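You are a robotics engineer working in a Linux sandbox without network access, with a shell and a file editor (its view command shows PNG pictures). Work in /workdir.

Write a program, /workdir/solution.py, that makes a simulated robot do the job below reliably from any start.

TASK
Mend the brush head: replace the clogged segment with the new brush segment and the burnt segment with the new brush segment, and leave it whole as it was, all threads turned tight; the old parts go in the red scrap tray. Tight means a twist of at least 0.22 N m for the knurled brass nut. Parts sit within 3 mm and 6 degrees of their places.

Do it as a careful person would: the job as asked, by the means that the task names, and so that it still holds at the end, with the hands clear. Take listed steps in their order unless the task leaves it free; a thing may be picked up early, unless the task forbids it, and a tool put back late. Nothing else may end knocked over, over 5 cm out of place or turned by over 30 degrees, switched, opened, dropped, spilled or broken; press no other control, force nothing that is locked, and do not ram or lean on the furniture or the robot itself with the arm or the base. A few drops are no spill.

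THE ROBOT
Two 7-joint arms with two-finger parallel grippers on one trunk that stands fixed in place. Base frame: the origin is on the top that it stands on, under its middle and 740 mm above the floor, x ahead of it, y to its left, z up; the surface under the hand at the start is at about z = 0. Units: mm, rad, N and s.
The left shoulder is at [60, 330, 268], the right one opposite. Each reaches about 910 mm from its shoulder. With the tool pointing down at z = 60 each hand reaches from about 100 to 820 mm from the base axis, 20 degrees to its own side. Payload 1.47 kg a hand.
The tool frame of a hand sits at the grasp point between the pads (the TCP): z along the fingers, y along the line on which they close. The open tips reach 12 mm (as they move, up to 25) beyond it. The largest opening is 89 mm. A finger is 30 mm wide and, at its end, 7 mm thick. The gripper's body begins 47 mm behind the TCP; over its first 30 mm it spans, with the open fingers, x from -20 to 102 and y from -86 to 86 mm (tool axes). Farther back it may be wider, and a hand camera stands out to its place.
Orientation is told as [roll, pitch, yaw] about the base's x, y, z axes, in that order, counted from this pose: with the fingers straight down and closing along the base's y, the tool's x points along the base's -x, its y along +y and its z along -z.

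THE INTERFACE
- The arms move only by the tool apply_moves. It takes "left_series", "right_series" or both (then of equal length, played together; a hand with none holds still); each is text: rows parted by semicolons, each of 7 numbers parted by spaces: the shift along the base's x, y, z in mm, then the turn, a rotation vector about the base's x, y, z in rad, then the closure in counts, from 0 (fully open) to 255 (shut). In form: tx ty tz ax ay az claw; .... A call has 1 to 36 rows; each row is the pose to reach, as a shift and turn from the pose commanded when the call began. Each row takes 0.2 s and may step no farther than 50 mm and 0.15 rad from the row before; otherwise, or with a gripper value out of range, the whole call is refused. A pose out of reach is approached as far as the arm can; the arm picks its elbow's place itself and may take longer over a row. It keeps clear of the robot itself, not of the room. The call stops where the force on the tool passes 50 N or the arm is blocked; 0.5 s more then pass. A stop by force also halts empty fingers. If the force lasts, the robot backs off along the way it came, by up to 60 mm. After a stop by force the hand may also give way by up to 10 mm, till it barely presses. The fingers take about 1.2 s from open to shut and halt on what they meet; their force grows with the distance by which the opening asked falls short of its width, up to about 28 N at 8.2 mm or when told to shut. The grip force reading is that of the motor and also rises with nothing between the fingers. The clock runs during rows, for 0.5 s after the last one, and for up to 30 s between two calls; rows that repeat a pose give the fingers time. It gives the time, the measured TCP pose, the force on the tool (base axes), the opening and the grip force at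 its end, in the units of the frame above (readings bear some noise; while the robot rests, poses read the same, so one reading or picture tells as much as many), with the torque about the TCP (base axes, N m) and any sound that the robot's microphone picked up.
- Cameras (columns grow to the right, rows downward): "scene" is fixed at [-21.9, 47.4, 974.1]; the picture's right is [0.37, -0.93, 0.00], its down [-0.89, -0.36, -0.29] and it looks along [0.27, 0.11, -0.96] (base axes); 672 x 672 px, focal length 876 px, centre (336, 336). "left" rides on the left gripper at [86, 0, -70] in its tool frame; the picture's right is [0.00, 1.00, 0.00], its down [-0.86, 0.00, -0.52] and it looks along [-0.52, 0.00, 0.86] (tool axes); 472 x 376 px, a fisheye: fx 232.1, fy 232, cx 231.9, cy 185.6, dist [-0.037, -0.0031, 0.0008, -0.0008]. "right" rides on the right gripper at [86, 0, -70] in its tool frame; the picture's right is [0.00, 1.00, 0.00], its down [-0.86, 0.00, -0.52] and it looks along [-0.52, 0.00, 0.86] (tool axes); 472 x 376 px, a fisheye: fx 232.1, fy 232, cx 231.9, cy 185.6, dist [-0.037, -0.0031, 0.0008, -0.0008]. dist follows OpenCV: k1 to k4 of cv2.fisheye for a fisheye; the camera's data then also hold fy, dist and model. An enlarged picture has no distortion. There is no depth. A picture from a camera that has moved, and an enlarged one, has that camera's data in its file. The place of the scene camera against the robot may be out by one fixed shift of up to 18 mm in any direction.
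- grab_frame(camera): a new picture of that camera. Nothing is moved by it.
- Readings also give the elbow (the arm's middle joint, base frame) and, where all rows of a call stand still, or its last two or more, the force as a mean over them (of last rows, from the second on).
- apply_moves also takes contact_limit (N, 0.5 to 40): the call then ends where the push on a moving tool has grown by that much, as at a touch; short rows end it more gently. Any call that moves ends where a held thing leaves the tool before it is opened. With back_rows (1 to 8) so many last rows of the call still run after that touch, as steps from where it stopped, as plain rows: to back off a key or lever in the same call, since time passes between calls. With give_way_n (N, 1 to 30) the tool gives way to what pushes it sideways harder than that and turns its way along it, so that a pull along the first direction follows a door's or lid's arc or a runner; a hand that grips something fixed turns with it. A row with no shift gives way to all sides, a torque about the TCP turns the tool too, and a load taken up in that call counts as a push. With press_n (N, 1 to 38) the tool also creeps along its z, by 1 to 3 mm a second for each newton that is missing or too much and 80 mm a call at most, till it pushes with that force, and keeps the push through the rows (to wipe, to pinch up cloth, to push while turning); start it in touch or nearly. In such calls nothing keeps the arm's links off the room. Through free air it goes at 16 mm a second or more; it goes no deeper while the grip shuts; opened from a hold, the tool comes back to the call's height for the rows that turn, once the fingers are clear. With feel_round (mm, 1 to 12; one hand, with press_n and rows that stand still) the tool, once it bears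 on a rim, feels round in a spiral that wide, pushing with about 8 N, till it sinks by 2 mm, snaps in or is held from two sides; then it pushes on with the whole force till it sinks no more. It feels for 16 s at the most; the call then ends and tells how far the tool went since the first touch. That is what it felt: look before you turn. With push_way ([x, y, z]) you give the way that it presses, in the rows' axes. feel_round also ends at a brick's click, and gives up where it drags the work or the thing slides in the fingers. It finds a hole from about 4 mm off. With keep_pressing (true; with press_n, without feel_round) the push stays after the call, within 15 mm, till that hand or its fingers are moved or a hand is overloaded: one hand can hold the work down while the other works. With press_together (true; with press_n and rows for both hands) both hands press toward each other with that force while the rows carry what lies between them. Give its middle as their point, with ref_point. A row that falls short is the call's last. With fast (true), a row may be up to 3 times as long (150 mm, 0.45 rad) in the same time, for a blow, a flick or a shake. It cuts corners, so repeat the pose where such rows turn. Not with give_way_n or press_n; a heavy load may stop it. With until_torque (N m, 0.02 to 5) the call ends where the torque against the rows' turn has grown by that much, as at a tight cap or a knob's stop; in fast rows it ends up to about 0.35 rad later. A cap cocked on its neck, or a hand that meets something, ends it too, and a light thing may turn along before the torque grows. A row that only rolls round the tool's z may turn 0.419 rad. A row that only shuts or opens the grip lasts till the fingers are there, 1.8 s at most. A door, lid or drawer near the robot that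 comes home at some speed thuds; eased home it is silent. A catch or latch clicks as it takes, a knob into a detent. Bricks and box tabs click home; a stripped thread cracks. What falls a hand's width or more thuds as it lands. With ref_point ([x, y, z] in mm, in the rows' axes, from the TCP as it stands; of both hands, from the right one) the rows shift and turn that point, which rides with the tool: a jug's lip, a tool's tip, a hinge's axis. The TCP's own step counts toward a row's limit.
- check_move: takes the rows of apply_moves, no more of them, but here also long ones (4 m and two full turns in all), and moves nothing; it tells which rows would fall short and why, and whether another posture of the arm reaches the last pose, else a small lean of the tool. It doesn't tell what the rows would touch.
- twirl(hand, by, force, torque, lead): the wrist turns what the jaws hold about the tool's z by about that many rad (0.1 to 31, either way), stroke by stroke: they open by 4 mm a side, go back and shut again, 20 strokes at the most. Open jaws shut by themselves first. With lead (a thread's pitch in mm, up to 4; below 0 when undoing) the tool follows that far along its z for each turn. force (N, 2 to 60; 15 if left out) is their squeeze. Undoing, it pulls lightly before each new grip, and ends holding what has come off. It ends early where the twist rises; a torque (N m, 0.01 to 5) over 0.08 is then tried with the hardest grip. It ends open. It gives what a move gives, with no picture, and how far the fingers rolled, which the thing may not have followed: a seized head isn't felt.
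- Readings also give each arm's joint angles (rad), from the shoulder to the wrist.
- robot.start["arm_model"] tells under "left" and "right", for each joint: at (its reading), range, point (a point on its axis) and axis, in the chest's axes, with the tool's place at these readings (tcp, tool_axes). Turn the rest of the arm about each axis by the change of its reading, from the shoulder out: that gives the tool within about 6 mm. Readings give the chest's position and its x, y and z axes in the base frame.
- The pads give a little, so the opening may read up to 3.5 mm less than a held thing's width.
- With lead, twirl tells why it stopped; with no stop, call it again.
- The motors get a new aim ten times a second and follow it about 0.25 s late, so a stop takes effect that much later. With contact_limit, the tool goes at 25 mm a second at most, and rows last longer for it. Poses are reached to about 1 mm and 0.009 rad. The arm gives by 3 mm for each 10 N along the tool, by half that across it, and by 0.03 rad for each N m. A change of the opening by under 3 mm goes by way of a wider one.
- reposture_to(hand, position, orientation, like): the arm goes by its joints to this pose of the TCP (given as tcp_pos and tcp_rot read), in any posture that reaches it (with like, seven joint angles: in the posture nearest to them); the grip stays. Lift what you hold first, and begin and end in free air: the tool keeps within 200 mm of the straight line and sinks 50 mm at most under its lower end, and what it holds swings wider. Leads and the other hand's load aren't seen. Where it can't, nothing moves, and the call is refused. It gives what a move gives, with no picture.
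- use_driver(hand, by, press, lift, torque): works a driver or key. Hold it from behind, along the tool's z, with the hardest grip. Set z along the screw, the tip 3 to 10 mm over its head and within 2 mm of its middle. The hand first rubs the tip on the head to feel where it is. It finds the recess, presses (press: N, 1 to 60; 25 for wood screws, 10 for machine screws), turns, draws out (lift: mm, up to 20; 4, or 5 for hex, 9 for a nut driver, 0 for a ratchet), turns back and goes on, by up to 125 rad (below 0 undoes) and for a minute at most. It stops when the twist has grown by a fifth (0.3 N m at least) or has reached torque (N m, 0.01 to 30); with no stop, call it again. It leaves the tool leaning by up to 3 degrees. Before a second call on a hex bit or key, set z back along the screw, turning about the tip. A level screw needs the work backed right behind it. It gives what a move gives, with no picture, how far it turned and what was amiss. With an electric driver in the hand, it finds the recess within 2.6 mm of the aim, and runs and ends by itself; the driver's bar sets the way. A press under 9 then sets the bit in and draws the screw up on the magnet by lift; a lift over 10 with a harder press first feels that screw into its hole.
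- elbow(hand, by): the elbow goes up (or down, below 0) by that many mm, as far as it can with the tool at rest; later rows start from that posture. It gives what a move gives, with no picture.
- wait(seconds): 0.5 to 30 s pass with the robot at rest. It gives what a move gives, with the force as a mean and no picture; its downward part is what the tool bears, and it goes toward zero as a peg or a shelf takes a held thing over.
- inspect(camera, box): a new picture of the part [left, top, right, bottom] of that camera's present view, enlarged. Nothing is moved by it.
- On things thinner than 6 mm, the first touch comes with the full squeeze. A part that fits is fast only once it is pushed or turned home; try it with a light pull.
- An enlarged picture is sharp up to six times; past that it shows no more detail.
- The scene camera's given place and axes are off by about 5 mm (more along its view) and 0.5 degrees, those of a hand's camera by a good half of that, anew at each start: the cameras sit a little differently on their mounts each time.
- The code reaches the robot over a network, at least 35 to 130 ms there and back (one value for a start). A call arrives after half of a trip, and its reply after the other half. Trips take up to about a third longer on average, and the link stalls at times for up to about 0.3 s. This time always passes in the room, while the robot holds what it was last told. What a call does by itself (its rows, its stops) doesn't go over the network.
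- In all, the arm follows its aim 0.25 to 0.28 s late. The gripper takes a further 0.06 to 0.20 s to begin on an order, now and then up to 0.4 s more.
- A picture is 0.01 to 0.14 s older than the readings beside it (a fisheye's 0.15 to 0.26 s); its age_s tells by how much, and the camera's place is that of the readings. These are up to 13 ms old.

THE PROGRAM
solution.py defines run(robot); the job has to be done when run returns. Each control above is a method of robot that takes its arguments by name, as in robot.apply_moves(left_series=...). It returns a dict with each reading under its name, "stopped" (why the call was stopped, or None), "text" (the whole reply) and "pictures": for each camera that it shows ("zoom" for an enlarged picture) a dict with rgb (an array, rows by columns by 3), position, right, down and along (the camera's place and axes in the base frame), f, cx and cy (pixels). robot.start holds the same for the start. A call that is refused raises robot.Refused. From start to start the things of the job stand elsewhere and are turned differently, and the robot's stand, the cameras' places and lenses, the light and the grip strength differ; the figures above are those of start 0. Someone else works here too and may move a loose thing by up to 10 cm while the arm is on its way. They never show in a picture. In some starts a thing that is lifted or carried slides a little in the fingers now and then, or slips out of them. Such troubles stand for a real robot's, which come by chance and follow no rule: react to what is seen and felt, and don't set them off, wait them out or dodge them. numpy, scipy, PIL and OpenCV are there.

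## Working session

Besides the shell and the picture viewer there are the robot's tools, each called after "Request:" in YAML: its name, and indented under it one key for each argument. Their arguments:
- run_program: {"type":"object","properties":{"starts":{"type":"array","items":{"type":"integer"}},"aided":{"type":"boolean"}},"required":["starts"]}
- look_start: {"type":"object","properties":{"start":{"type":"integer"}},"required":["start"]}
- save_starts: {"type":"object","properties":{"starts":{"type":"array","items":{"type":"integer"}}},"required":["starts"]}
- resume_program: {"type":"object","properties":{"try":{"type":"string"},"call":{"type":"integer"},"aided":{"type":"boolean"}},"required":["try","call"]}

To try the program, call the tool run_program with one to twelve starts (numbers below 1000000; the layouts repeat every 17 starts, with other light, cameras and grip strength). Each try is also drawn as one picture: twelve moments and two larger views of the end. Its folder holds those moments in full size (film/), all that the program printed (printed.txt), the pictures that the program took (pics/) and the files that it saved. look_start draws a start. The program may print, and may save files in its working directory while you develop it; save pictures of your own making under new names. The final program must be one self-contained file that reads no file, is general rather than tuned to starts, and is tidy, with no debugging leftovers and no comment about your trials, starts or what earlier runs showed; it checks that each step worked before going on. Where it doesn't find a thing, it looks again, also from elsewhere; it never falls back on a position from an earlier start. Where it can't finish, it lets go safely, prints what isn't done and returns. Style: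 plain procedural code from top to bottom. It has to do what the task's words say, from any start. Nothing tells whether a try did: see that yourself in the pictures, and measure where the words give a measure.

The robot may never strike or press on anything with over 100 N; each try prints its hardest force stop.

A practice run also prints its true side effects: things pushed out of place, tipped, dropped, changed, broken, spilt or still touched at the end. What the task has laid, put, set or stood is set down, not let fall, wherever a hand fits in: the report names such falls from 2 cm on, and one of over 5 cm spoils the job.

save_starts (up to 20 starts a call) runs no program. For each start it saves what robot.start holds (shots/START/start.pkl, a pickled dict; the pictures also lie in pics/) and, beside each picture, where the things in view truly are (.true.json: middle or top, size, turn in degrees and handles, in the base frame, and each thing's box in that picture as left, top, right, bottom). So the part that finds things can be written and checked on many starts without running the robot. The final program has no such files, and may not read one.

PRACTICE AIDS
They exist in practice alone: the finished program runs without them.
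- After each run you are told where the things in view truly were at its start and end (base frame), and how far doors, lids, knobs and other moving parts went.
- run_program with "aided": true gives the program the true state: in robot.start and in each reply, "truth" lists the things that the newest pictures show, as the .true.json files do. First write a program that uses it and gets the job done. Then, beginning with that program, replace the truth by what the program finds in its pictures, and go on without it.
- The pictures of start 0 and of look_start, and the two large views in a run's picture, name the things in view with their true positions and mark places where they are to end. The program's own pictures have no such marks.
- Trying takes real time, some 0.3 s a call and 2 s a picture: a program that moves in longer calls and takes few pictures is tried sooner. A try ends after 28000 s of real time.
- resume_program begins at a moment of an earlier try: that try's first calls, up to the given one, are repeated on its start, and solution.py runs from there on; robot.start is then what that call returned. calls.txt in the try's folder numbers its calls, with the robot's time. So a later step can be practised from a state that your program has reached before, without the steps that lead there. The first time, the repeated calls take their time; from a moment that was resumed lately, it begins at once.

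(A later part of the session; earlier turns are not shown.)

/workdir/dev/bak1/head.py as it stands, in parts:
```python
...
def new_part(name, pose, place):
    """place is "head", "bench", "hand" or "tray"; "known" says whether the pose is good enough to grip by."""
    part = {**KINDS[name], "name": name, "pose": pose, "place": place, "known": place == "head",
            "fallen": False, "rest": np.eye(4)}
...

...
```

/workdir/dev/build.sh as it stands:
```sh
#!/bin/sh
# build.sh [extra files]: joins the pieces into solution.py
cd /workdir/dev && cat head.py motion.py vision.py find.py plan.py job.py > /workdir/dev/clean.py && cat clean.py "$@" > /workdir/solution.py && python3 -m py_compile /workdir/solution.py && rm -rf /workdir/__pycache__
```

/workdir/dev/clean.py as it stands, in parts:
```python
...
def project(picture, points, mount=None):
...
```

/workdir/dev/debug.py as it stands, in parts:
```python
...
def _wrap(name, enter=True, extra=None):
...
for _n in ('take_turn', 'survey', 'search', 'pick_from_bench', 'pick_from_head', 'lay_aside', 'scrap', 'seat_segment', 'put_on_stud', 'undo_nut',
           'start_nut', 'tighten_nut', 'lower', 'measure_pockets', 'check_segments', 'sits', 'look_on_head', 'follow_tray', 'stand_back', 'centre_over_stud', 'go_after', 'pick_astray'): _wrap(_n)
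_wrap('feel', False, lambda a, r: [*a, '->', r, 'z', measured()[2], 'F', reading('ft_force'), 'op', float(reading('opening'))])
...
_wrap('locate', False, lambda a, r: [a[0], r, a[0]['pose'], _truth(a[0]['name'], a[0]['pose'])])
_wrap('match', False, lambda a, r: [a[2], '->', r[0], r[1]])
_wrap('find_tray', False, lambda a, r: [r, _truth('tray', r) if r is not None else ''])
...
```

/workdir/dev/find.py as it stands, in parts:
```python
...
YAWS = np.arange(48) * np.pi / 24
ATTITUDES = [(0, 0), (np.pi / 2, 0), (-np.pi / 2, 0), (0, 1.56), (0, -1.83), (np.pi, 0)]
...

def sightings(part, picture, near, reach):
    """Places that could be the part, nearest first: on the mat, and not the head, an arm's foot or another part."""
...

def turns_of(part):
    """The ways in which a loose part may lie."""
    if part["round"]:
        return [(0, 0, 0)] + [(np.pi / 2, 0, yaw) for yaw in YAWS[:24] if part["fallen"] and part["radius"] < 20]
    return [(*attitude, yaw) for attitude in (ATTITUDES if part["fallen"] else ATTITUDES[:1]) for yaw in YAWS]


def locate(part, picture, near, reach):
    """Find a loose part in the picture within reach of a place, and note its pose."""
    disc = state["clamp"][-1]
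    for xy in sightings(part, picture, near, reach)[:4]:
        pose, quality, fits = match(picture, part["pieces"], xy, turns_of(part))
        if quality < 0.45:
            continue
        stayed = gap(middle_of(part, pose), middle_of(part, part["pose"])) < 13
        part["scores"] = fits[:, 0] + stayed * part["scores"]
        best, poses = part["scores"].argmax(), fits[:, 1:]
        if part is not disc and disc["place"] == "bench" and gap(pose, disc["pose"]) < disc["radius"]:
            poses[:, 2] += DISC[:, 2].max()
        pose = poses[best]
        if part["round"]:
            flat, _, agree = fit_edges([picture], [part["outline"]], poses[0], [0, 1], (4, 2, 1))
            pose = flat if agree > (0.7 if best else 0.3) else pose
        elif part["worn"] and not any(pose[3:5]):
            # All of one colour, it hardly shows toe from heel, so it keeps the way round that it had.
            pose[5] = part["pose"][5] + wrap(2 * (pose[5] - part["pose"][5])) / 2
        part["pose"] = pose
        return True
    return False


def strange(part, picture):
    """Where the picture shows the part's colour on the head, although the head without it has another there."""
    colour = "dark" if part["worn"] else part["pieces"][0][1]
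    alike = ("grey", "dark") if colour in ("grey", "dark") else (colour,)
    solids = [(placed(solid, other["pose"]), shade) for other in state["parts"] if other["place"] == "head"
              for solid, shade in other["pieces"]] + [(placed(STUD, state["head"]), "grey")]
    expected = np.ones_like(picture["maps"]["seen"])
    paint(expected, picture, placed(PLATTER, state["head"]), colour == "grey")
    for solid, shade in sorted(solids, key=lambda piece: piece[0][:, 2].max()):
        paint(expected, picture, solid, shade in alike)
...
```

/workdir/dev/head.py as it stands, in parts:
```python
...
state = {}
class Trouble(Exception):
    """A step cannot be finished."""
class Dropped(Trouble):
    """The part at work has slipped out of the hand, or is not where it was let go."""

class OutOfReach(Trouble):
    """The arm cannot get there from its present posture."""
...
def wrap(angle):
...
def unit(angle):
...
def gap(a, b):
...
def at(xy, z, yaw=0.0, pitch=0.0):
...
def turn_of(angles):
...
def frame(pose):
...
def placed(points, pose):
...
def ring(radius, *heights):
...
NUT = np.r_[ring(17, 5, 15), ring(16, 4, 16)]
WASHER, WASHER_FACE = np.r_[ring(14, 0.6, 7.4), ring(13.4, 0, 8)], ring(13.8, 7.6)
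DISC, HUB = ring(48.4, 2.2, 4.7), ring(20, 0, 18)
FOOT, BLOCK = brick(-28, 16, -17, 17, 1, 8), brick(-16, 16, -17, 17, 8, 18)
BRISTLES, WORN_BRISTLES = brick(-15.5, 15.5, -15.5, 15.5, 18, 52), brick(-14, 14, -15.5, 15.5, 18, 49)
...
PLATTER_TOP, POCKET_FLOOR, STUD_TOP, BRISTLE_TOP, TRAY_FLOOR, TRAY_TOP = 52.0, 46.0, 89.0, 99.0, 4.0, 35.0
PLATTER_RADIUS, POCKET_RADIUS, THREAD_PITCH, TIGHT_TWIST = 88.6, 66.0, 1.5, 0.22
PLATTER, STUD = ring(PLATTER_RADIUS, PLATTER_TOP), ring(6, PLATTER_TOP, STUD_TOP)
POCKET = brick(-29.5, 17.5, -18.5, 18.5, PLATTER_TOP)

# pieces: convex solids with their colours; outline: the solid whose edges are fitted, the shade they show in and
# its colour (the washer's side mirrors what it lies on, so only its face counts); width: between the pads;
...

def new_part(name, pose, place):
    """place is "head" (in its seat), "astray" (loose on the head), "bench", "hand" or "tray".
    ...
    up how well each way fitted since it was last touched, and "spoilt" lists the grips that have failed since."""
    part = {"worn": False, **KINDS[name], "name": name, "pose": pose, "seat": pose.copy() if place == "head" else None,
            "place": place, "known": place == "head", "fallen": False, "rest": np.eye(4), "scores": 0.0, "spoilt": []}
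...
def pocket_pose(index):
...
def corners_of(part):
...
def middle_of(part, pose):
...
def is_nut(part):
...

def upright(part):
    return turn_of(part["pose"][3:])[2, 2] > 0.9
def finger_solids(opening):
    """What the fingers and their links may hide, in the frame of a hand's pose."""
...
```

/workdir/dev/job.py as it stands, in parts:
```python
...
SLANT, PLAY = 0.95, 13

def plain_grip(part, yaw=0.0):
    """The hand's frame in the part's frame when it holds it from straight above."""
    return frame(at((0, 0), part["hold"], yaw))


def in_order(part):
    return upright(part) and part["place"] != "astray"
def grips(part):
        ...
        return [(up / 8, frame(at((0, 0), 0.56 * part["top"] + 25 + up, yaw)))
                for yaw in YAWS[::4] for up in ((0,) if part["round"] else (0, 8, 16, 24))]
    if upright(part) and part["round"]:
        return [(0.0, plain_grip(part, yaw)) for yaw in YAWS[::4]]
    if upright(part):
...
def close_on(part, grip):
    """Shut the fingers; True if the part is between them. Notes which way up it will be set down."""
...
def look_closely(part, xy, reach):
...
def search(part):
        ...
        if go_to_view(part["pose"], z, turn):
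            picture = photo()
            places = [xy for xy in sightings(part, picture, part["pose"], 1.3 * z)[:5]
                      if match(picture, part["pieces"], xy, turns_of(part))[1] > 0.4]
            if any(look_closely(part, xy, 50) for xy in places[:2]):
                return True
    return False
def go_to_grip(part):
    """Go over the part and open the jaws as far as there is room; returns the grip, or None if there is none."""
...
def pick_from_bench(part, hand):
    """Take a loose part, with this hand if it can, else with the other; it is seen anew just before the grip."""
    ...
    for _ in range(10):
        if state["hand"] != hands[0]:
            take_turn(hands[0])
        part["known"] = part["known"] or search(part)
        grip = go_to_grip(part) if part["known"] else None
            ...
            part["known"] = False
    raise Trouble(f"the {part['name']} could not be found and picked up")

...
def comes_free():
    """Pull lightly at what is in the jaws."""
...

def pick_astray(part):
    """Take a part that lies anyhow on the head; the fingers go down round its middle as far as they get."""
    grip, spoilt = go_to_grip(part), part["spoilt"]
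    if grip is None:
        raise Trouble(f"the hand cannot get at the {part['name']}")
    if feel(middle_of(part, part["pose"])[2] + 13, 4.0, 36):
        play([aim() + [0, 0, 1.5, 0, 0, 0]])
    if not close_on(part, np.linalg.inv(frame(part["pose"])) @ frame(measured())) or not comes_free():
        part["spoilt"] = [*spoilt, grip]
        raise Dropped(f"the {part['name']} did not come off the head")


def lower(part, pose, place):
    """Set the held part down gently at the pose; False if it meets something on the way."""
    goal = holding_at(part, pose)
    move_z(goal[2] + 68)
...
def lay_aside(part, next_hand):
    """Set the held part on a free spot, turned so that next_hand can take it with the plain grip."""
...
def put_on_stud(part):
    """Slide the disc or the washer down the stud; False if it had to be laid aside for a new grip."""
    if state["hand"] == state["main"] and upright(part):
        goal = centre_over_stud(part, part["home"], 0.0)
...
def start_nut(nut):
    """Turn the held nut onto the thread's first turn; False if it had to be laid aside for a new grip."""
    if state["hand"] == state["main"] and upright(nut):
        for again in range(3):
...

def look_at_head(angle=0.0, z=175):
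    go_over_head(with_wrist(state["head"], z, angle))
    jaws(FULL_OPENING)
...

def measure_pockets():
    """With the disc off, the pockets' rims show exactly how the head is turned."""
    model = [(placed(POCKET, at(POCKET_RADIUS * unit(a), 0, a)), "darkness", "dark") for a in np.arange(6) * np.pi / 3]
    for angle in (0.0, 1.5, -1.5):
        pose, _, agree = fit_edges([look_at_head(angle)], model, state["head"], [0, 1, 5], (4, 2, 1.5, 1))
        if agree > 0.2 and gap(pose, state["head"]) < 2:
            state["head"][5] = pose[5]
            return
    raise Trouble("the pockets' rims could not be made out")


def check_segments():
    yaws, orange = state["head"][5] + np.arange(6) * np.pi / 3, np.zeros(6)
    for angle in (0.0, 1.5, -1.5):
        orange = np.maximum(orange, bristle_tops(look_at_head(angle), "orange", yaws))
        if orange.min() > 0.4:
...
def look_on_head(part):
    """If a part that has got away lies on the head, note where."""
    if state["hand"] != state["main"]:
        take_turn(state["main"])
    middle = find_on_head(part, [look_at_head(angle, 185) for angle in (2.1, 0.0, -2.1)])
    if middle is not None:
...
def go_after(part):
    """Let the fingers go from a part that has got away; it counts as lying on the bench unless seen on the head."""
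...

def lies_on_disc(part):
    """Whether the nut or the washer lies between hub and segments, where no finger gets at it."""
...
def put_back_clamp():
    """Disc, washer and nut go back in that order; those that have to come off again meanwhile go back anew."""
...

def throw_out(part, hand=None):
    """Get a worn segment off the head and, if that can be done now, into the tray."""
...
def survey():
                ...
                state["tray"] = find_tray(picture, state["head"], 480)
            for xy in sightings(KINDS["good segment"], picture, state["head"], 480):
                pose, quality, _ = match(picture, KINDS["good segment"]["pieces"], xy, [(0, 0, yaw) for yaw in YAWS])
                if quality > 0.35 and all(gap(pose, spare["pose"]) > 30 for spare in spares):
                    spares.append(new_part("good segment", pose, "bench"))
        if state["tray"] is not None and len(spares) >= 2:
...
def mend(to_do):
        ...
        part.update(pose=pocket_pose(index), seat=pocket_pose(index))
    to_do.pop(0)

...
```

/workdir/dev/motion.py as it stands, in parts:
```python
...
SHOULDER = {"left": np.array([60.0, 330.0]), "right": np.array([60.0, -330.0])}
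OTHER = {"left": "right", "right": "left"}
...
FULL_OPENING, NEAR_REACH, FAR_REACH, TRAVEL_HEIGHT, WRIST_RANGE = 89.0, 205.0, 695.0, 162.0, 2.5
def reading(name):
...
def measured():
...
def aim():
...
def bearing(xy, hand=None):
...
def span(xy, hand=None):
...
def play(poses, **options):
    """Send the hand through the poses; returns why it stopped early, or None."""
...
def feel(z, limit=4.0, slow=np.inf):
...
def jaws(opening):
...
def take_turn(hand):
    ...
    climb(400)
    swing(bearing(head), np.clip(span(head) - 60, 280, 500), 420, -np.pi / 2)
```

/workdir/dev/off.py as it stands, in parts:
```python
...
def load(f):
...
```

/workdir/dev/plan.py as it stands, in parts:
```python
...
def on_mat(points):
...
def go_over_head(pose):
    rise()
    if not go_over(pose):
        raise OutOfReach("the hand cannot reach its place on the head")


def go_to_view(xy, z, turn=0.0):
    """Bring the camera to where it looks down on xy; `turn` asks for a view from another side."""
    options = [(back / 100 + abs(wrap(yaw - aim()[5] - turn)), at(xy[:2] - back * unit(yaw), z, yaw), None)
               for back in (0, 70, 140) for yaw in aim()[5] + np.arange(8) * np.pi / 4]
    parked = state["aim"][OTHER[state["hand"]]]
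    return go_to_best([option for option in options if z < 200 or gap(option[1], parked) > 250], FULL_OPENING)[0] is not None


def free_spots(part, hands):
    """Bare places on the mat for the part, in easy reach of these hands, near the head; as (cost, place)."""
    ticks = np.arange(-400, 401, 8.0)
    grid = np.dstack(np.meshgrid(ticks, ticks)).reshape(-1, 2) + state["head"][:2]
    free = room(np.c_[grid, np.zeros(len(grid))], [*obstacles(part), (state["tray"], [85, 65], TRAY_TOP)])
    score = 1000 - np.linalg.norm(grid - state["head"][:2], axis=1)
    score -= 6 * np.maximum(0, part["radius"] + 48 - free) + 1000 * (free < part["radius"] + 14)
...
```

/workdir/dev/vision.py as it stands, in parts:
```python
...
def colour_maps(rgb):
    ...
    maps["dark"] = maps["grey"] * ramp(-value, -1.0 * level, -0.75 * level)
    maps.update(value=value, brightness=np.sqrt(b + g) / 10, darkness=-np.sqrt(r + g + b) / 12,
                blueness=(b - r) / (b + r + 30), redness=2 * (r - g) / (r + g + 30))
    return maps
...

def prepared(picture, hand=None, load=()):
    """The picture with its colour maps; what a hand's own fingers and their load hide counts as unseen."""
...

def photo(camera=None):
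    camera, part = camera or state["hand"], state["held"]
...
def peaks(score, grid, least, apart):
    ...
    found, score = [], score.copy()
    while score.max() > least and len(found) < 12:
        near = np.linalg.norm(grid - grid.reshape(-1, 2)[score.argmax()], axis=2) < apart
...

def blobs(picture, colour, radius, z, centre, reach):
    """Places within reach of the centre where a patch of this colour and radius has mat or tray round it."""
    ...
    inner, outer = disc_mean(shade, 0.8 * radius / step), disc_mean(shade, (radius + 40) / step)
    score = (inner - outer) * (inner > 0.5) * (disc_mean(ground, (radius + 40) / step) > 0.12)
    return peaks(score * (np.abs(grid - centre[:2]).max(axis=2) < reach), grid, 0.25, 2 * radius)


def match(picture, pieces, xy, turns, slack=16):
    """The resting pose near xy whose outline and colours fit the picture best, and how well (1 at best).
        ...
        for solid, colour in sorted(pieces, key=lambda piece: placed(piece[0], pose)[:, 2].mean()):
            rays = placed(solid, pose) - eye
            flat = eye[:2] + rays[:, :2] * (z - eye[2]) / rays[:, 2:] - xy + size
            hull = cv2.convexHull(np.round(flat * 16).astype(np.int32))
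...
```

View /workdir/pics/a.png

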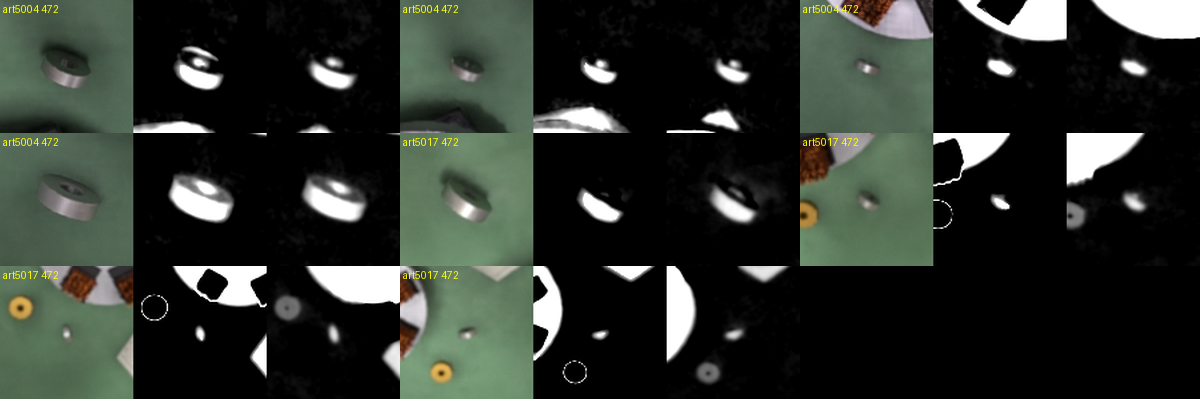

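```bash
cd /workdir/dev; mkdir -p bak2; cp head.py motion.py vision.py find.py plan.py job.py bak2/; python3 - <<'E'
from sub import *
sub('head.py','''class OutOfReach(Trouble):''','''class HemmedIn(Trouble):
    """A loose part is not to be seen, or the fingers cannot get at it."""


class OutOfReach(Trouble):''')
sub('head.py','''PLATTER, STUD = ring(PLATTER_RADIUS, PLATTER_TOP), ring(6, PLATTER_TOP, STUD_TOP)
''','''PLATTER, STUD = ring(PLATTER_RADIUS, PLATTER_TOP), ring(6, PLATTER_TOP, STUD_TOP)
WHOLE_HEAD = np.r_[ring(PLATTER_RADIUS + 1, 42, PLATTER_TOP), ring(82, BRISTLE_TOP)]
''')
between('head.py','# pieces: convex','def new_part','''# pieces: convex solids with their colours; outline: the solid whose edges are fitted, the shade they show in and its
# colour; mirrors: the share of its height that takes on the colour of what it lies on; width: between the pads;
# hold: the TCP over its underside; home: its underside's height on the head.
ROUND = {"round": True, "worn": False, "mirrors": 0.0}
SEGMENT = {"round": False, "mirrors": 0.0, "radius": 33, "top": 53, "width": 32, "hold": 47.0, "home": POCKET_FLOOR}
WORN = {**SEGMENT, "worn": True, "pieces": [(WORN_BRISTLES, "grey"), (BLOCK, "grey"), (FOOT, "grey")]}
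KINDS = {
    "brass nut": {**ROUND, "pieces": [(NUT, "brass")], "outline": (NUT, "redness", "brass"),
                  "radius": 17, "top": 16, "width": 33, "hold": 26.0, "home": 80.0},
    "washer": {**ROUND, "pieces": [(WASHER, "grey")], "outline": (WASHER_FACE, "brightness", "grey"), "mirrors": 0.65,
               "radius": 14, "top": 8, "width": 28, "hold": 25.9, "home": 72.0},
    "clamp disc": {**ROUND, "pieces": [(DISC, "blue"), (HUB, "blue")], "outline": (DISC, "blueness", "blue"),
                   "radius": 49, "top": 18, "width": 39, "hold": 29.8, "home": 54.0},
    "good segment": {**SEGMENT, "worn": False, "pieces": [(BRISTLES, "orange"), (BLOCK, "dark"), (FOOT, "dark")]},
    "clogged segment": WORN,
    "burnt segment": WORN,
}


''')
sub('head.py','part = {"worn": False, **KINDS[name], ','part = {**KINDS[name], ')
sub('head.py','''def upright(part):''','''def is_small(part):
    return part["radius"] < 20


def upright(part):''')
# motion
sub('motion.py','''    swing(bearing(head), np.clip(span(head) - 60, 280, 500), 420, -np.pi / 2)
''','''    swing(bearing(head), np.clip(span(head) - 60, 280, 500), 420, -np.pi / 2)


def use(hand):
    if state["hand"] != hand:
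        take_turn(hand)
''')
# vision
between('vision.py','def prepared(','def photo(','''def masked(picture, solids):
    """The picture with what these solids hide counted as unseen."""
    maps, seen = dict(picture["maps"]), np.ones_like(picture["maps"]["seen"])
    for solid in solids:
        paint(seen, picture, solid, 0)
    for name in (*COLOURS, "seen"):
        maps[name] = maps[name] * seen
    return {**picture, "maps": maps}


def prepared(picture, hand=None, load=()):
    """The picture with its colour maps; a hand's picture without its own fingers and their load."""
    picture = {**picture, "hand": hand, "maps": colour_maps(picture["rgb"])}
    if hand is None:
        return picture
    pose = np.r_[state["reply"][f"{hand}_tcp_pos"], state["reply"][f"{hand}_tcp_rot"]]
    picture["tool"] = turn_of(pose[3:])
    return masked(picture, [placed(solid, pose) for solid in [*finger_solids(state["reply"][f"{hand}_opening"]), *load]])


''')
sub('vision.py','maps.update(value=value, brightness','maps.update(seen=np.ones_like(value), value=value, brightness')
sub('vision.py','''brightness=np.sqrt(b + g) / 10, darkness=-np.sqrt(r + g + b) / 12,
                blueness''','''brightness=np.sqrt(b + g) / 10,
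                darkness=-np.sqrt(r + g + b) / 12, blueness''')
sub('vision.py','def blobs(picture, colour, radius, z, centre, reach):','def blobs(picture, colour, radius, z, centre, reach, fill=0.5):')
sub('vision.py','(inner > 0.5) *','(inner > fill) *')
sub('vision.py','grid, 0.25, 2 * radius)','grid, fill / 2, 2 * radius)')
sub('vision.py','def match(picture, pieces, xy, turns, slack=16):','def match(picture, pieces, xy, turns, slack=16, mirrors=0.0):')
sub('vision.py','''            rays = placed(solid, pose) - eye
''','''            points = placed(solid, pose)
            rays = points[points[:, 2] >= mirrors * points[:, 2].max() - 0.01] - eye
''')
# find
between('find.py','def sightings(','def strange(','''def turns_of(part):
    """The ways in which a loose part may lie."""
    if part["round"]:
        return [(0, 0, 0)] + [(np.pi / 2, 0, yaw) for yaw in YAWS[:24] if part["fallen"] and is_small(part)]
    return [(*attitude, yaw) for attitude in (ATTITUDES if part["fallen"] else ATTITUDES[:1]) for yaw in YAWS]


def match_part(part, picture, xy):
    """As match, for a part that is seen at xy and lies on the bench, or on the disc that was laid aside."""
    floor, eye = 0.0, picture["position"]
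    for other in state["parts"]:
        if other is not part and other["name"] == "clamp disc" and other["place"] == "bench":
            for radius, _, top in (solid.max(axis=0) for solid, _ in other["pieces"]):
                floor = top if gap(xy + (eye[:2] - xy) * top / eye[2], other["pose"]) < radius else floor
    pose, quality, fits = match({**picture, "position": eye - [0, 0, floor]}, part["pieces"],
                                xy + (eye[:2] - xy) * floor / eye[2], turns_of(part), mirrors=part["mirrors"])
    pose[2] += floor
    fits[:, 3] += floor
    return pose, quality, fits


def sightings(part, picture, near, reach, least):
    """Yields, nearest first, the matches of what looks like the part and is not the head or another known thing."""
    picture, colour = masked(picture, [placed(WHOLE_HEAD, state["head"])]), part["pieces"][0][1]
    radius, z = (part["radius"], 0.7 * part["top"]) if part["round"] else (17, 32)
    taken = [(other["pose"], 28) for other in state["parts"] if other is not part and other["place"] in ("bench", "tray")
             and (other["pieces"][0][1] == colour or colour == "grey" and not other["round"])]
    taken += [(state["head"], 80), *((shoulder, 80) for shoulder in SHOULDER.values())]
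    places = [xy for xy in blobs(picture, colour, radius, z, near, reach, 0.5 - 0.4 * part["mirrors"] * part["fallen"])
              if on_mat(xy) > -10 and all(gap(xy, place) > size for place, size in taken)]
    for xy in sorted(places, key=lambda xy: gap(xy, near))[:6]:
        pose, quality, fits = match_part(part, picture, xy)
        if quality > least:
            yield pose, fits


def locate(part, picture, near, reach):
    """Find a loose part in the picture within reach of a place, and note its pose."""
    for pose, fits in sightings(part, picture, near, reach, 0.45):
        stayed = gap(middle_of(part, pose), middle_of(part, part["pose"])) < 13
        part["scores"] = fits[:, 0] + stayed * part["scores"]
        best = part["scores"].argmax()
        pose = fits[best, 1:]
        if part["round"]:
            flat, _, agree = fit_edges([picture], [part["outline"]], fits[0, 1:], [0, 1], (4, 2, 1))
            pose = flat if agree > (0.7 if best else 0.3) else pose
        elif part["worn"] and not any(pose[3:5]):
            # All of one colour, it hardly shows toe from heel, so it keeps the way round that it had.
            pose[5] = part["pose"][5] + wrap(2 * (pose[5] - part["pose"][5])) / 2
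        part["pose"] = pose
        return True
    return False


''')
# plan
sub('plan.py','''    if not go_over(pose):
        raise OutOfReach("the hand cannot reach its place on the head")''','''    if not go_over(pose):
        take_turn(state["hand"])
        if not go_over(pose):
            raise OutOfReach("the hand cannot reach its place on the head")''')
between('plan.py','def go_to_view(','def free_spots(','''def go_to_view(xy, z, turn=0.0):
    """Bring the camera to where it looks down on xy: low down past the head, high up from the side `turn` asks for."""
    options = []
    for back, yaw in product((0, 70, 140), aim()[5] + np.arange(8) * np.pi / 4):
        pose, cost = at(xy[:2] - back * unit(yaw), z, yaw), abs(wrap(yaw - aim()[5] - turn))
        if z < 200:
            sight = xy[:2] - (back + 86) * unit(yaw) * BRISTLE_TOP / (z + 70)
            options.append((cost + back / 100 + 0.1 * max(0, 118 - gap(sight, state["head"])), pose, None))
        elif gap(pose, state["aim"][OTHER[state["hand"]]]) > 250:
            options.append((cost + abs(back - 70) / 100, pose, None))
    return go_to_best(options, FULL_OPENING)[0] is not None


''')
# job
sub('job.py','''def in_order(part):''','''def held_plainly(part):
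    """Whether the hand that works on the head holds the round part by its middle, from straight above."""
    return state["hand"] == state["main"] and part["grip"][2, 2] > 0.99 and np.hypot(*part["grip"][:2, 3]) < 5


def in_order(part):''')
sub('job.py','''                for yaw in YAWS[::4] for up in ((0,) if part["round"] else (0, 8, 16, 24))]''','''                for yaw in YAWS[::2] for up in ((0,) if part["round"] else (0, 8, 16, 24))]''')
sub('job.py','''        return [(0.0, plain_grip(part, yaw)) for yaw in YAWS[::4]]''','''        return [(2.5 * bool(shift) + 0.1 * abs(shift), frame(at(shift * unit(yaw), part["hold"], yaw)))
                for yaw in YAWS[::3] for shift in (0, -6, 6, -11, 11)]''')
sub('job.py','''def plain_grip(part, yaw=0.0):''','''def plain_grip(part):''')
sub('job.py','''frame(at((0, 0), part["hold"], yaw))

''','''frame(at((0, 0), part["hold"]))

''')
sub('job.py','''            picture = photo()
            places = [xy for xy in sightings(part, picture, part["pose"], 1.3 * z)[:5]
                      if match(picture, part["pieces"], xy, turns_of(part))[1] > 0.4]
            if any(look_closely(part, xy, 50) for xy in places[:2]):
''','''            places = [middle_of(part, pose) for pose, _ in sightings(part, photo(), part["pose"], 1.3 * z, 0.35)]
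            if any(look_closely(part, xy, 50) for xy in places[:2]):
''')
sub('job.py','''        if state["hand"] != hands[0]:
            take_turn(hands[0])
''','''        use(hands[0])
''')
sub('job.py','''    raise Trouble(f"the {part['name']} could not be found and picked up")''','''    raise HemmedIn(f"the {part['name']} could not be found and picked up")''')
between('job.py','def pick_astray(','def lower(','''def pick_astray(part):
    """Take a part that lies anyhow on the head; the fingers go down round its middle as far as they get."""
    spoilt, disc = part["spoilt"], state["clamp"][-1]
    on_disc = disc["place"] == "head" and gap(part["pose"], disc["pose"]) < 58 and part["pose"][2] < 76
    grip = None if is_small(part) and (on_disc or len(spoilt) > 1) else go_to_grip(part)
    if grip is None:
        raise HemmedIn(f"the hand cannot get at the {part['name']}")
    if feel(middle_of(part, part["pose"])[2] + 13, 4.0, 36):
        play([aim() + [0, 0, 1.5, 0, 0, 0]])
    if not close_on(part, np.linalg.inv(frame(part["pose"])) @ frame(measured())) or not comes_free():
        part["spoilt"] = [*spoilt, grip]
        raise Dropped(f"the {part['name']} did not come off the head")


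''')
sub('job.py','''    if state["hand"] == state["main"] and upright(part):''','''    if held_plainly(part):''')
sub('job.py','''    if state["hand"] == state["main"] and upright(nut):''','''    if held_plainly(nut):''')
sub('job.py','''def look_at_head(angle=0.0, z=175):
''','''def look_at_head(angle, z=175):
    use(state["main"])
''')
sub('job.py','''            state["head"][5] = pose[5]
            return
''','''            state["head"][5] = pose[5]
            for part in state["parts"]:
                if not part["round"] and part["seat"] is not None:
                    part["seat"] = pocket_pose(round((part["seat"][5] - pose[5]) * 3 / np.pi))
                    part["pose"] = part["seat"].copy() if part["place"] == "head" else part["pose"]
            return
''')
sub('job.py','''    if state["hand"] != state["main"]:
        take_turn(state["main"])
    middle = find_on_head''','''    middle = find_on_head''')
between('job.py','def lies_on_disc(','def throw_out(','''def clear_way(part):
    """Lay aside the clamp or the neighbour that hides a part or keeps the fingers from it; False if there is none."""
    disc, place = state["clamp"][-1], "head" if part["place"] == "astray" else "bench"
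    near = [other for other in state["parts"] if other is not part and other["place"] == place
            and gap(other["pose"], part["pose"]) < other["radius"] + part["radius"] + 25]
    part["spoilt"] = []
    if is_small(part) and disc["place"] == "head" and not part["known"]:
        take_off_clamp()
        part["pose"] = disc["pose"].copy()
    elif near and (part["known"] or place == "head" and is_small(part)):
        deliver(min(near, key=lambda other: gap(other["pose"], part["pose"])), put_by)
    else:
        return False
    if not part["known"]:
        part["place"] = "bench"
        look_on_head(part)
    return True


def deliver(part, put, hand=None):
    """Pick the part up wherever it is and call put(part), until that tells of success; go after it if it slips."""
    for _ in range(14):
        try:
            if part["place"] in ("head", "astray"):
                use(state["main"])
            if part["place"] == "astray":
                pick_astray(part)
                put_by(part)
                part.update(known=False, fallen=True)
            if part["place"] == "head":
                (undo_nut if is_nut(part) else pick_from_head)(part)
            elif part["place"] == "bench":
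                pick_from_bench(part, hand or state["main"])
            if put(part):
                return
        except Dropped as trouble:
            print(f"Looking again, as {trouble}.")
            go_after(part)
        except HemmedIn as trouble:
            print(f"Making room, as {trouble}.")
            if not clear_way(part):
                raise Trouble(str(trouble)) from None
            put = put_by if part["round"] else put
        except OutOfReach as trouble:
            print(f"Taking up a new posture, as {trouble}.")
            if part["place"] != "hand":
                state["held"] = None
                jaws(max(reading("opening"), part["width"] + PLAY))
            take_turn(state["hand"])
    raise Trouble(f"the {part['name']} did not get to its place")


def put_by(part):
    return lay_aside(part, state["main"])


def take_off_clamp():
    for part in state["clamp"]:
        if part["place"] == "head":
            deliver(part, put_by)
    measure_pockets()


def put_together():
    """Segments, disc, washer and nut go on in that order; what has to come off again meanwhile goes on anew."""
    order = [part for part in state["parts"] if not part["round"] and part["seat"] is not None] + state["clamp"][::-1]
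    for _ in range(16):
        part = next(part for part in order if part["place"] != "head")
        if part is state["clamp"][-1]:
            check_segments()
        deliver(part, start_nut if is_nut(part) else put_on_stud if part["round"] else seat_segment)
        if all(part["place"] == "head" for part in order):
            return
    raise Trouble("disc, washer and nut did not all get back on the stud")


''')
sub('job.py','''            for xy in sightings(KINDS["good segment"], picture, state["head"], 480):
                pose, quality, _ = match(picture, KINDS["good segment"]["pieces"], xy, [(0, 0, yaw) for yaw in YAWS])
                if quality > 0.35 and all(gap(pose, spare["pose"]) > 30 for spare in spares):
''','''            for pose, _ in sightings({**KINDS["good segment"], "fallen": False}, picture, state["head"], 480, 0.35):
                if all(gap(pose, spare["pose"]) > 30 for spare in spares):
''')
sub('job.py','''    measure_pockets()
    for index, part in enumerate(segments):
        part.update(pose=pocket_pose(index), seat=pocket_pose(index))
    to_do.pop(0)''','''    to_do.pop(0)''')
sub('job.py','''    check_segments()

    put_back_clamp()
''','''
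    put_together()
''')
sub('debug.py',"'look_on_head', ","'look_on_head', 'clear_way', ")
E
cd /workdir; dev/build.sh; cat > dev/t3.py <<'E'
# offline regression of locate on saved pictures
exec(open('/workdir/dev/off.py').read())
from multiprocessing import Pool
def one(f):
    d=pickle.load(open(f,'rb'))
    if 'state' not in d or d['pic'].get('model')=='fisheye' and 'scrap' not in f: return []
    state.update(d['state']); p=load(f); out=[]
    for q in state['parts']: q.update(KINDS[q['name']])
    for part in state['parts']:
        if part['place'] not in ('bench',): continue
        key={'brass nut':'nut','washer':'washer','clamp disc':'disc','good segment':'brush segment'}.get(part['name'],part['name'])
        if gap(part['pose'],d['pose'])>(25 if 'pick' in f else 145) or ('pick' not in f and part['known']): continue
        T=[t for t in tr(p,key) if t['centre'][2]<45 and gap(t['centre'],part['pose'])<110]
        t=min(T,key=lambda t:gap(t['centre'],part['pose'])) if T else None
        part['scores']=0.0; near=part['pose']
        ok=locate(part,p,near,70 if 'pick' in f else 120)
        c=placed((corners_of(part).min(0)+corners_of(part).max(0))/2,part['pose'])
        out.append((f.split('/')[-2]+'/'+f.split('/')[-1][:9],part['name'],ok,None if t is None else np.round(c-t['centre'],1) if ok else np.array(t['centre'])))
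    return out
fs=[f for run in sorted(glob.glob(R+sys.argv[1]+'*')) for f in sorted(glob.glob(run+'/s*.pkl')) if any(t in f for t in ('search','look_closely','pick_from_bench'))]
with Pool(2) as P: res=[x for r in P.map(one,fs) for x in r]
good=[r for r in res if (r[2] and r[3] is not None and np.abs(r[3]).max()<3.5) or (not r[2] and r[3] is None)]
print(len(good),'of',len(res))
for n in KINDS:
    e=np.array([r[3] for r in good if r[1]==n and r[2]])
    if len(e): print(n,len(e),'rms',np.sqrt((e**2).mean(0)))
for r in res:
    if not any(r is g for g in good): print(*r)
E
time python3 dev/t3.py '02[689]'
```

```text
407 of 452
brass nut 29 rms [0.86 0.59 2.  ]
washer 133 rms [0.78 0.7  0.26]
clamp disc 35 rms [1.03 1.18 0.45]
good segment 186 rms [1.16 1.11 0.5 ]
clogged segment 4 rms [2.52 1.3  1.  ]
burnt segment 3 rms [0.83 1.97 1.  ]
026_start51/s015_sear good segment False [142. 244.  26.]
026_start51/s020_pick good segment True [-4.2  1.6  0.5]
026_start51/s027_sear clamp disc True None
026_start51/s028_pick clamp disc True [-6.6  1.7 -1. ]
026_start51/s030_pick clamp disc True [-3.8  3.7 -1. ]
026_start51/s031_sear clamp disc True [-4.2  1.4 -1. ]
026_start51/s032_pick clamp disc True [-6.2 -1.9 -1. ]
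026_start51/s034_pick clamp disc True [-1.3  4.8 -1. ]
026_start51/s035_sear clamp disc True [-0.2  5.3 -1. ]
026_start51/s038_pick clamp disc True [ 1.  -4.6 -1. ]
026_start51/s039_sear clamp disc True [ 1.1 -4.6 -1. ]
026_start51/s040_pick clamp disc True [ 3.6 -5.5 -1. ]
026_start51/s042_pick clamp disc True [ 6.  -2.6 -1. ]
026_start51/s044_pick clamp disc True [ 4.7  4.3 -1. ]
026_start51/s046_pick clamp disc True [ 4.1  2.  -1. ]
026_start65/s031_pick burnt segment True [-0.3  4.1 -1. ]
026_start66/s023_pick clogged segment True [ 6.1  2.3 -1. ]
026_start66/s026_pick burnt segment True [10.5 -0.8 -1. ]
026_start66/s027_pick burnt segment True [ 3.7 -0.7 -1. ]
028_start5001/s031_sear washer True None
028_start5004/s009_sear washer False [235.  54.  13.]
028_start5007/s009_sear good segment False [ 375. -262.   26.]
028_start5008/s014_sear good segment True None
028_start5008/s015_pick good segment True None
028_start5008/s023_pick clamp disc True None
028_start5008/s026_pick washer True None
028_start5012/s016_sear good segment True None
028_start5012/s016_sear good segment True None
028_start5012/s017_pick good segment True None
028_start5012/s018_pick good segment True None
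028_start5012/s020_sear good segment True None
028_start5012/s021_pick good segment True None
028_start5012/s024_pick clamp disc True None
028_start5012/s027_pick washer True None
029_start5011/s013_look good segment False [303. 198.  26.]
029_start5011/s019_look good segment False [283. -59.  26.]
029_start5011/s020_look good segment False [283. -59.  26.]
029_start5016/s009_look good segment False [264. -57.  26.]
029_start5016/s015_look good segment True [-5.5  0.6  0.5]
029_start5016/s021_look washer False [422.  37.   4.]
029_start5017/s043_look washer False [354.   3.  13.]
029_start5017/s049_look washer True [ 0.7 -8.3  1. ]
029_start5017/s054_look washer False [354.   3.  13.]
029_start5018/s009_look good segment False [325. 101.  26.]
029_start5018/s013_look good segment True [-3.6 -0.7  0.5]
real	0m19.753s
user	0m34.433s
sys	0m2.336s
```

```bash
cd /workdir; cat > dev/t.py <<'E'
exec(open('/workdir/dev/off.py').read())
ims=[];labs=[]
for run,n in (('028_start5004',9),('028_start5004',11),('028_start5004',12),('029_start5017',43),('029_start5017',49),('029_start5017',54),('029_start5016',21),('028_start5001',31)):
    f=glob.glob(R+f'{run}/s{n:03d}*')[0]; d=pickle.load(open(f,'rb')); state.update(d['state']); p=load(f)
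    for q in state['parts']: q.update(KINDS[q['name']])
    w=state['clamp'][1]; T=tr(p,'washer'); c=np.array(T[0]['centre'],float) if T else w['pose'][:3]
    pm=masked(p,[placed(WHOLE_HEAD,state['head'])])
    print(run,n,c,T and T[0]['yaw'],'blobs',[np.round(b-c[:2]) for b in blobs(pm,'grey',14,5.6,w['pose'],120,0.24)])
    pose,q,fits=match_part(w,pm,c[:2]); print('   at truth',pose-np.r_[c[:2],0,0,0,0],q,fits[:,0].max(),fits[0,0])
    for pose,fits in sightings(w,p,w['pose'],120,0.2): print('   ',pose-np.r_[c[:2],0,0,0,0],match_part(w,pm,pose[:2])[1])
    ok=locate(w,p,w['pose'],120)
    im=draw(p,[(WASHER,)],w['pose'],2); x,y=(project(p,c)*2).astype(int); ims.append(im[max(0,y-150):y+150,max(0,x-150):x+150]); labs.append(run[-7:]+' %d %s'%(n,ok))
montage(ims,labs,4).save('/workdir/pics/a.png')
E
python3 dev/t.py
```

```text
028_start5004 9 [235.  54.  13.] 87.0 blobs [array([54.,  8.]), array([ 23., -88.]), array([ 62., -21.]), array([7., 1.]), array([ 49., -75.]), array([ 76., -45.]), array([63., 38.])]
   at truth [-1.97  0.52 14.    1.57  0.    1.44] 0.41216695 171.9529571533203 27.718420028686523
    [-3.09  0.68 14.    1.57  0.    1.44] 0.4154785
028_start5004 11 [235.  54.  13.] 87.0 blobs [array([ 51., -84.]), array([-1., -1.]), array([ 19., -84.]), array([  58., -108.])]
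   at truth [-2.    1.   14.    1.57  0.    1.57] 0.7618921 241.87362670898438 36.31306457519531
    [-2.37  0.3  14.    1.57  0.    1.57] 0.7493847
028_start5004 12 [235.  54.  13.] 87.0 blobs [array([-2., -1.]), array([ 48., -90.]), array([ 23., -81.])]
   at truth [-1.97  1.52 14.    1.57  0.    1.44] 0.66484237 247.12986755371094 70.6134033203125
    [-2.16  1.38 14.    1.57  0.    1.44] 0.65243655
029_start5017 43 [354.   3.  13.] 89.0 blobs [array([74., 51.]), array([  4., 113.]), array([ 85., -59.]), array([111., -30.]), array([6., 4.]), array([109., -86.]), array([27., 82.]), array([46., 66.]), array([111., -52.]), array([ 118., -106.])]
   at truth [-3.    0.   14.    1.57  0.    1.57] 0.33415994 109.83616638183594 -228.6470489501953
    [-3.17  0.32 14.    1.57  0.    1.44] 0.2989684
029_start5017 49 [354.   3.  13.] 89.0 blobs [array([79., 46.]), array([ 95., -73.]), array([ 94., -56.]), array([-4., -3.]), array([115., -41.]), array([117., -59.]), array([106.,  53.]), array([52., 53.])]
   at truth [-3.97 -8.52 14.    1.57  0.    1.7 ] 0.50646466 182.9927215576172 -80.89221954345703
    [-3.19 -9.36 14.    1.57  0.    1.83] 0.5147101
    [68.3 52.3  0.   0.   0.   0. ] 0.5592154
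    [81.3 47.8  0.   0.   0.   0. ] 0.5641306
029_start5017 54 [354.   3.  13.] 89.0 blobs [array([75., 52.]), array([ 83., -60.]), array([117., -96.]), array([4., 4.]), array([49., 63.]), array([  5., 111.]), array([110., -31.]), array([22., 83.]), array([109., -70.]), array([118., -13.])]
   at truth [-2.97 -0.48 14.    1.57  0.    1.44] 0.42873394 135.27978515625 -192.8397216796875
    [-3.3  -0.9  14.    1.57  0.    1.57] 0.44063988
    [ 98.97 -74.7    0.     0.     0.     0.  ] 0.25006843
    [ 99.18 -46.52   0.     0.     0.     0.  ] 0.3221767
029_start5016 21 [422.  37.   4.] 151.0 blobs [array([1., 7.]), array([-145., -104.]), array([  23., -123.]), array([-13.,  23.]), array([  46., -108.]), array([ 61., -93.]), array([ 63., -77.]), array([26., 14.]), array([-64.,  74.]), array([-150.,  -74.]), array([-45.,  48.]), array([-121.,  -88.])]
   at truth [1. 8. 0. 0. 0. 0.] 0.40821415 683.6047973632812 683.6047973632812
    [1.4  7.43 0.   0.   0.   0.  ] 0.40383226
    [9.6 9.7 0.  0.  0.  0. ] 0.4079253
    [-139.84  -99.13   14.      1.57    0.      0.65] 0.22103605
028_start5001 31 [265. 250.  76.] 59.0 blobs [array([-306.,   92.]), array([-162.,   52.]), array([-190.,   30.]), array([-221.,   30.]), array([-243.,   47.]), array([-292.,  119.]), array([-278.,   89.]), array([-256.,   65.]), array([-189.,   59.]), array([-272.,  144.]), array([-222.,   65.]), array([-258.,  121.])]
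   at truth [-16. -16.   0.   0.   0.   0.] 0.0 0.0 0.0
    [-300.92   89.33    0.      0.      0.      0.  ] 0.26173967
```

View /workdir/pics/a.png

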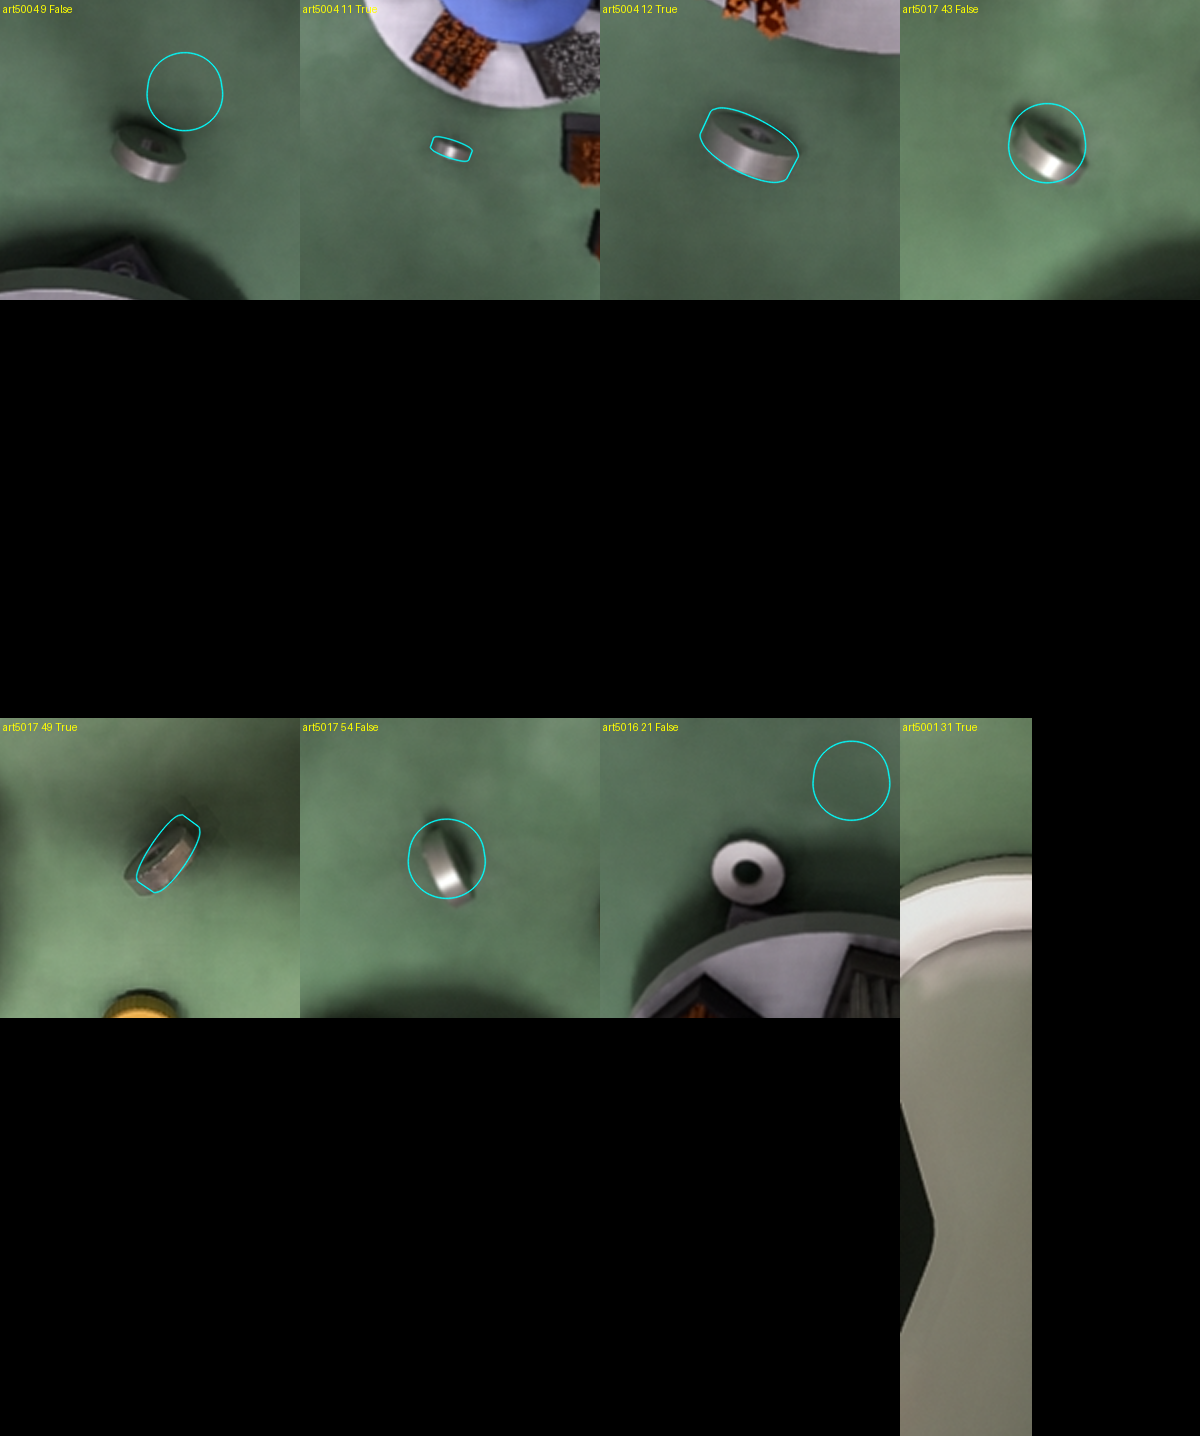

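```bash
cd /workdir/dev; python3 - <<'E'
from sub import *
sub('vision.py','len(found) < 12','len(found) < 40')
between('find.py','def sightings(','def strange(','''def sightings(part, picture, near, reach, close=False):
    """What looks like the part and is not the head or another known thing, as (quality, pose, fits), best first.

    In a close picture a round part that lies flat is also judged, and placed, by its outline."""
    picture, colour = masked(picture, [placed(WHOLE_HEAD, state["head"])]), part["pieces"][0][1]
    radius, z = (part["radius"], 0.7 * part["top"]) if part["round"] else (17, 32)
    taken = [(other["pose"], 28) for other in state["parts"] if other is not part and other["place"] in ("bench", "tray")
             and (other["pieces"][0][1] == colour or colour == "grey" and not other["round"])]
    taken += [(state["head"], 84), *((shoulder, 80) for shoulder in SHOULDER.values())]
    places = [xy for xy in blobs(picture, colour, radius, z, near, reach, 0.5 - 0.4 * part["mirrors"] * part["fallen"])
              if on_mat(xy) > -10 and all(gap(xy, place) > size for place, size in taken)]
    found = []
    for xy in sorted(places, key=lambda xy: gap(xy, near))[:8]:
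        pose, quality, fits = match_part(part, picture, xy)
        quality += 0.28 * part["mirrors"] * any(pose[3:5])
        if close and part["round"]:
            flat, _, agree = fit_edges([picture], [part["outline"]], fits[0, 1:], [0, 1], (7, 4, 2, 1))
            if agree > 0.7 or not any(pose[3:5]):
                pose, quality, fits[:, 1:] = flat, (quality + agree) / 2, flat
        if quality > (0.45 if close else 0.35):
            found.append((quality, pose, fits))
    return sorted(found, key=lambda sighting: gap(sighting[1], near) / 400 - sighting[0])


def locate(part, picture, near, reach):
    """Find a loose part in the picture within reach of a place, and note its pose."""
    found = sightings(part, picture, near, reach, close=True)
    if not found:
        return False
    _, pose, fits = found[0]
    stayed = gap(middle_of(part, pose), middle_of(part, part["pose"])) < 13
    part["scores"] = fits[:, 0] + stayed * part["scores"]
    pose = fits[part["scores"].argmax(), 1:]
    if part["worn"] and not any(pose[3:5]):
        # All of one colour, it hardly shows toe from heel, so it keeps the way round that it had.
        pose[5] = part["pose"][5] + wrap(2 * (pose[5] - part["pose"][5])) / 2
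    part["pose"] = pose
    return True


''')
sub('job.py','for pose, _ in sightings(part, photo(), part["pose"], 1.3 * z, 0.35)]','for _, pose, _ in sightings(part, photo(), part["pose"], 1.3 * z)]')
sub('job.py','for pose, _ in sightings({**KINDS["good segment"], "fallen": False}, picture, state["head"], 480, 0.35):','for _, pose, _ in sightings({**KINDS["good segment"], "fallen": False}, picture, state["head"], 480):')
sub('job.py','places[:2])','places[:3])')
sub('debug.py',"_wrap('match', False, lambda a, r: [a[2], '->', r[0], r[1]])","_wrap('sightings', False, lambda a, r: ['match', [(s[0], s[1]) for s in r]])")
E
cd /workdir; dev/build.sh; time python3 dev/t3.py '02[689]' | grep -v "start51.*clamp\|good segment False\|True None"; cat > dev/t.py <<'E'
exec(open('/workdir/dev/off.py').read())
res={}
for f in sorted(glob.glob(R+'02[689]*/s*pick_from_bench.pkl')):
    d=pickle.load(open(f,'rb')); state.update(d['state'])
    for q in state['parts']: q.update(KINDS[q['name']])
    P=[q for q in state['parts'] if q['place']=='bench' and gap(q['pose'],d['pose'])<25]
    if not P: continue
    s=sightings(P[0],load(f),P[0]['pose'],70,True); res.setdefault(P[0]['name'],[]).append(s[0][0] if s else 0)
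for k,v in res.items(): print(k,len(v),np.sort(v)[:8],np.median(v))
E
python3 dev/t.py
```

```text
411 of 452
brass nut 29 rms [0.87 0.59 2.  ]
washer 136 rms [0.77 0.7  0.29]
clamp disc 38 rms [0.9  1.17 0.51]
good segment 184 rms [1.15 1.11 0.5 ]
clogged segment 4 rms [2.28 1.38 1.  ]
burnt segment 3 rms [0.83 1.97 1.  ]
026_start51/s020_pick good segment True [-4.2  1.6  0.5]
026_start60/s014_sear good segment True [ 3.6 -6.6  0.5]
026_start65/s010_pick washer True [4.1 0.2 0.7]
026_start65/s031_pick burnt segment True [-0.3  4.1 -1. ]
026_start66/s023_pick clogged segment True [ 6.1  2.3 -1. ]
026_start66/s026_pick burnt segment True [ 5.2 -0.9 -1. ]
026_start66/s027_pick burnt segment True [ 3.7 -0.7 -1. ]
029_start5007/s017_look good segment True [ 3.2 -8.3  0.5]
029_start5016/s015_look good segment True [-5.   0.7  0.5]
029_start5017/s049_look washer True [ 0.7 -8.3  1. ]
029_start5018/s013_look good segment True [-3.6 -0.7  0.5]
good segment 73 [0.6  0.61 0.61 0.62 0.62 0.62 0.62 0.62] 0.6636158
clamp disc 40 [0.   0.   0.   0.45 0.47 0.49 0.52 0.54] 0.7002269381284714
washer 79 [0.61 0.78 0.79 0.81 0.81 0.82 0.82 0.83] 0.9152815639972687
brass nut 26 [0.78 0.83 0.83 0.86 0.87 0.87 0.88 0.9 ] 0.9235369563102722
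clogged segment 5 [0.68 0.7  0.8  0.85 0.94] 0.7969613
burnt segment 6 [0.81 0.83 0.85 0.87 0.87 0.9 ] 0.8598587
real	0m26.210s
user	0m45.176s
sys	0m2.242s
```

```bash
cd /workdir; sed -i "s/res.setdefault(P\[0\]\['name'\],\[\]).append(s\[0\]\[0\] if s else 0)/'51' in f or res.setdefault(P[0]['name'],[]).append(s[0][0] if s else 0)/" dev/t.py; python3 dev/t.py | grep disc; dev/build.sh debug.py drops.py
```

```text
clamp disc 29 [0.67 0.67 0.67 0.67 0.67 0.68 0.68 0.7 ] 0.7095091986656189
```

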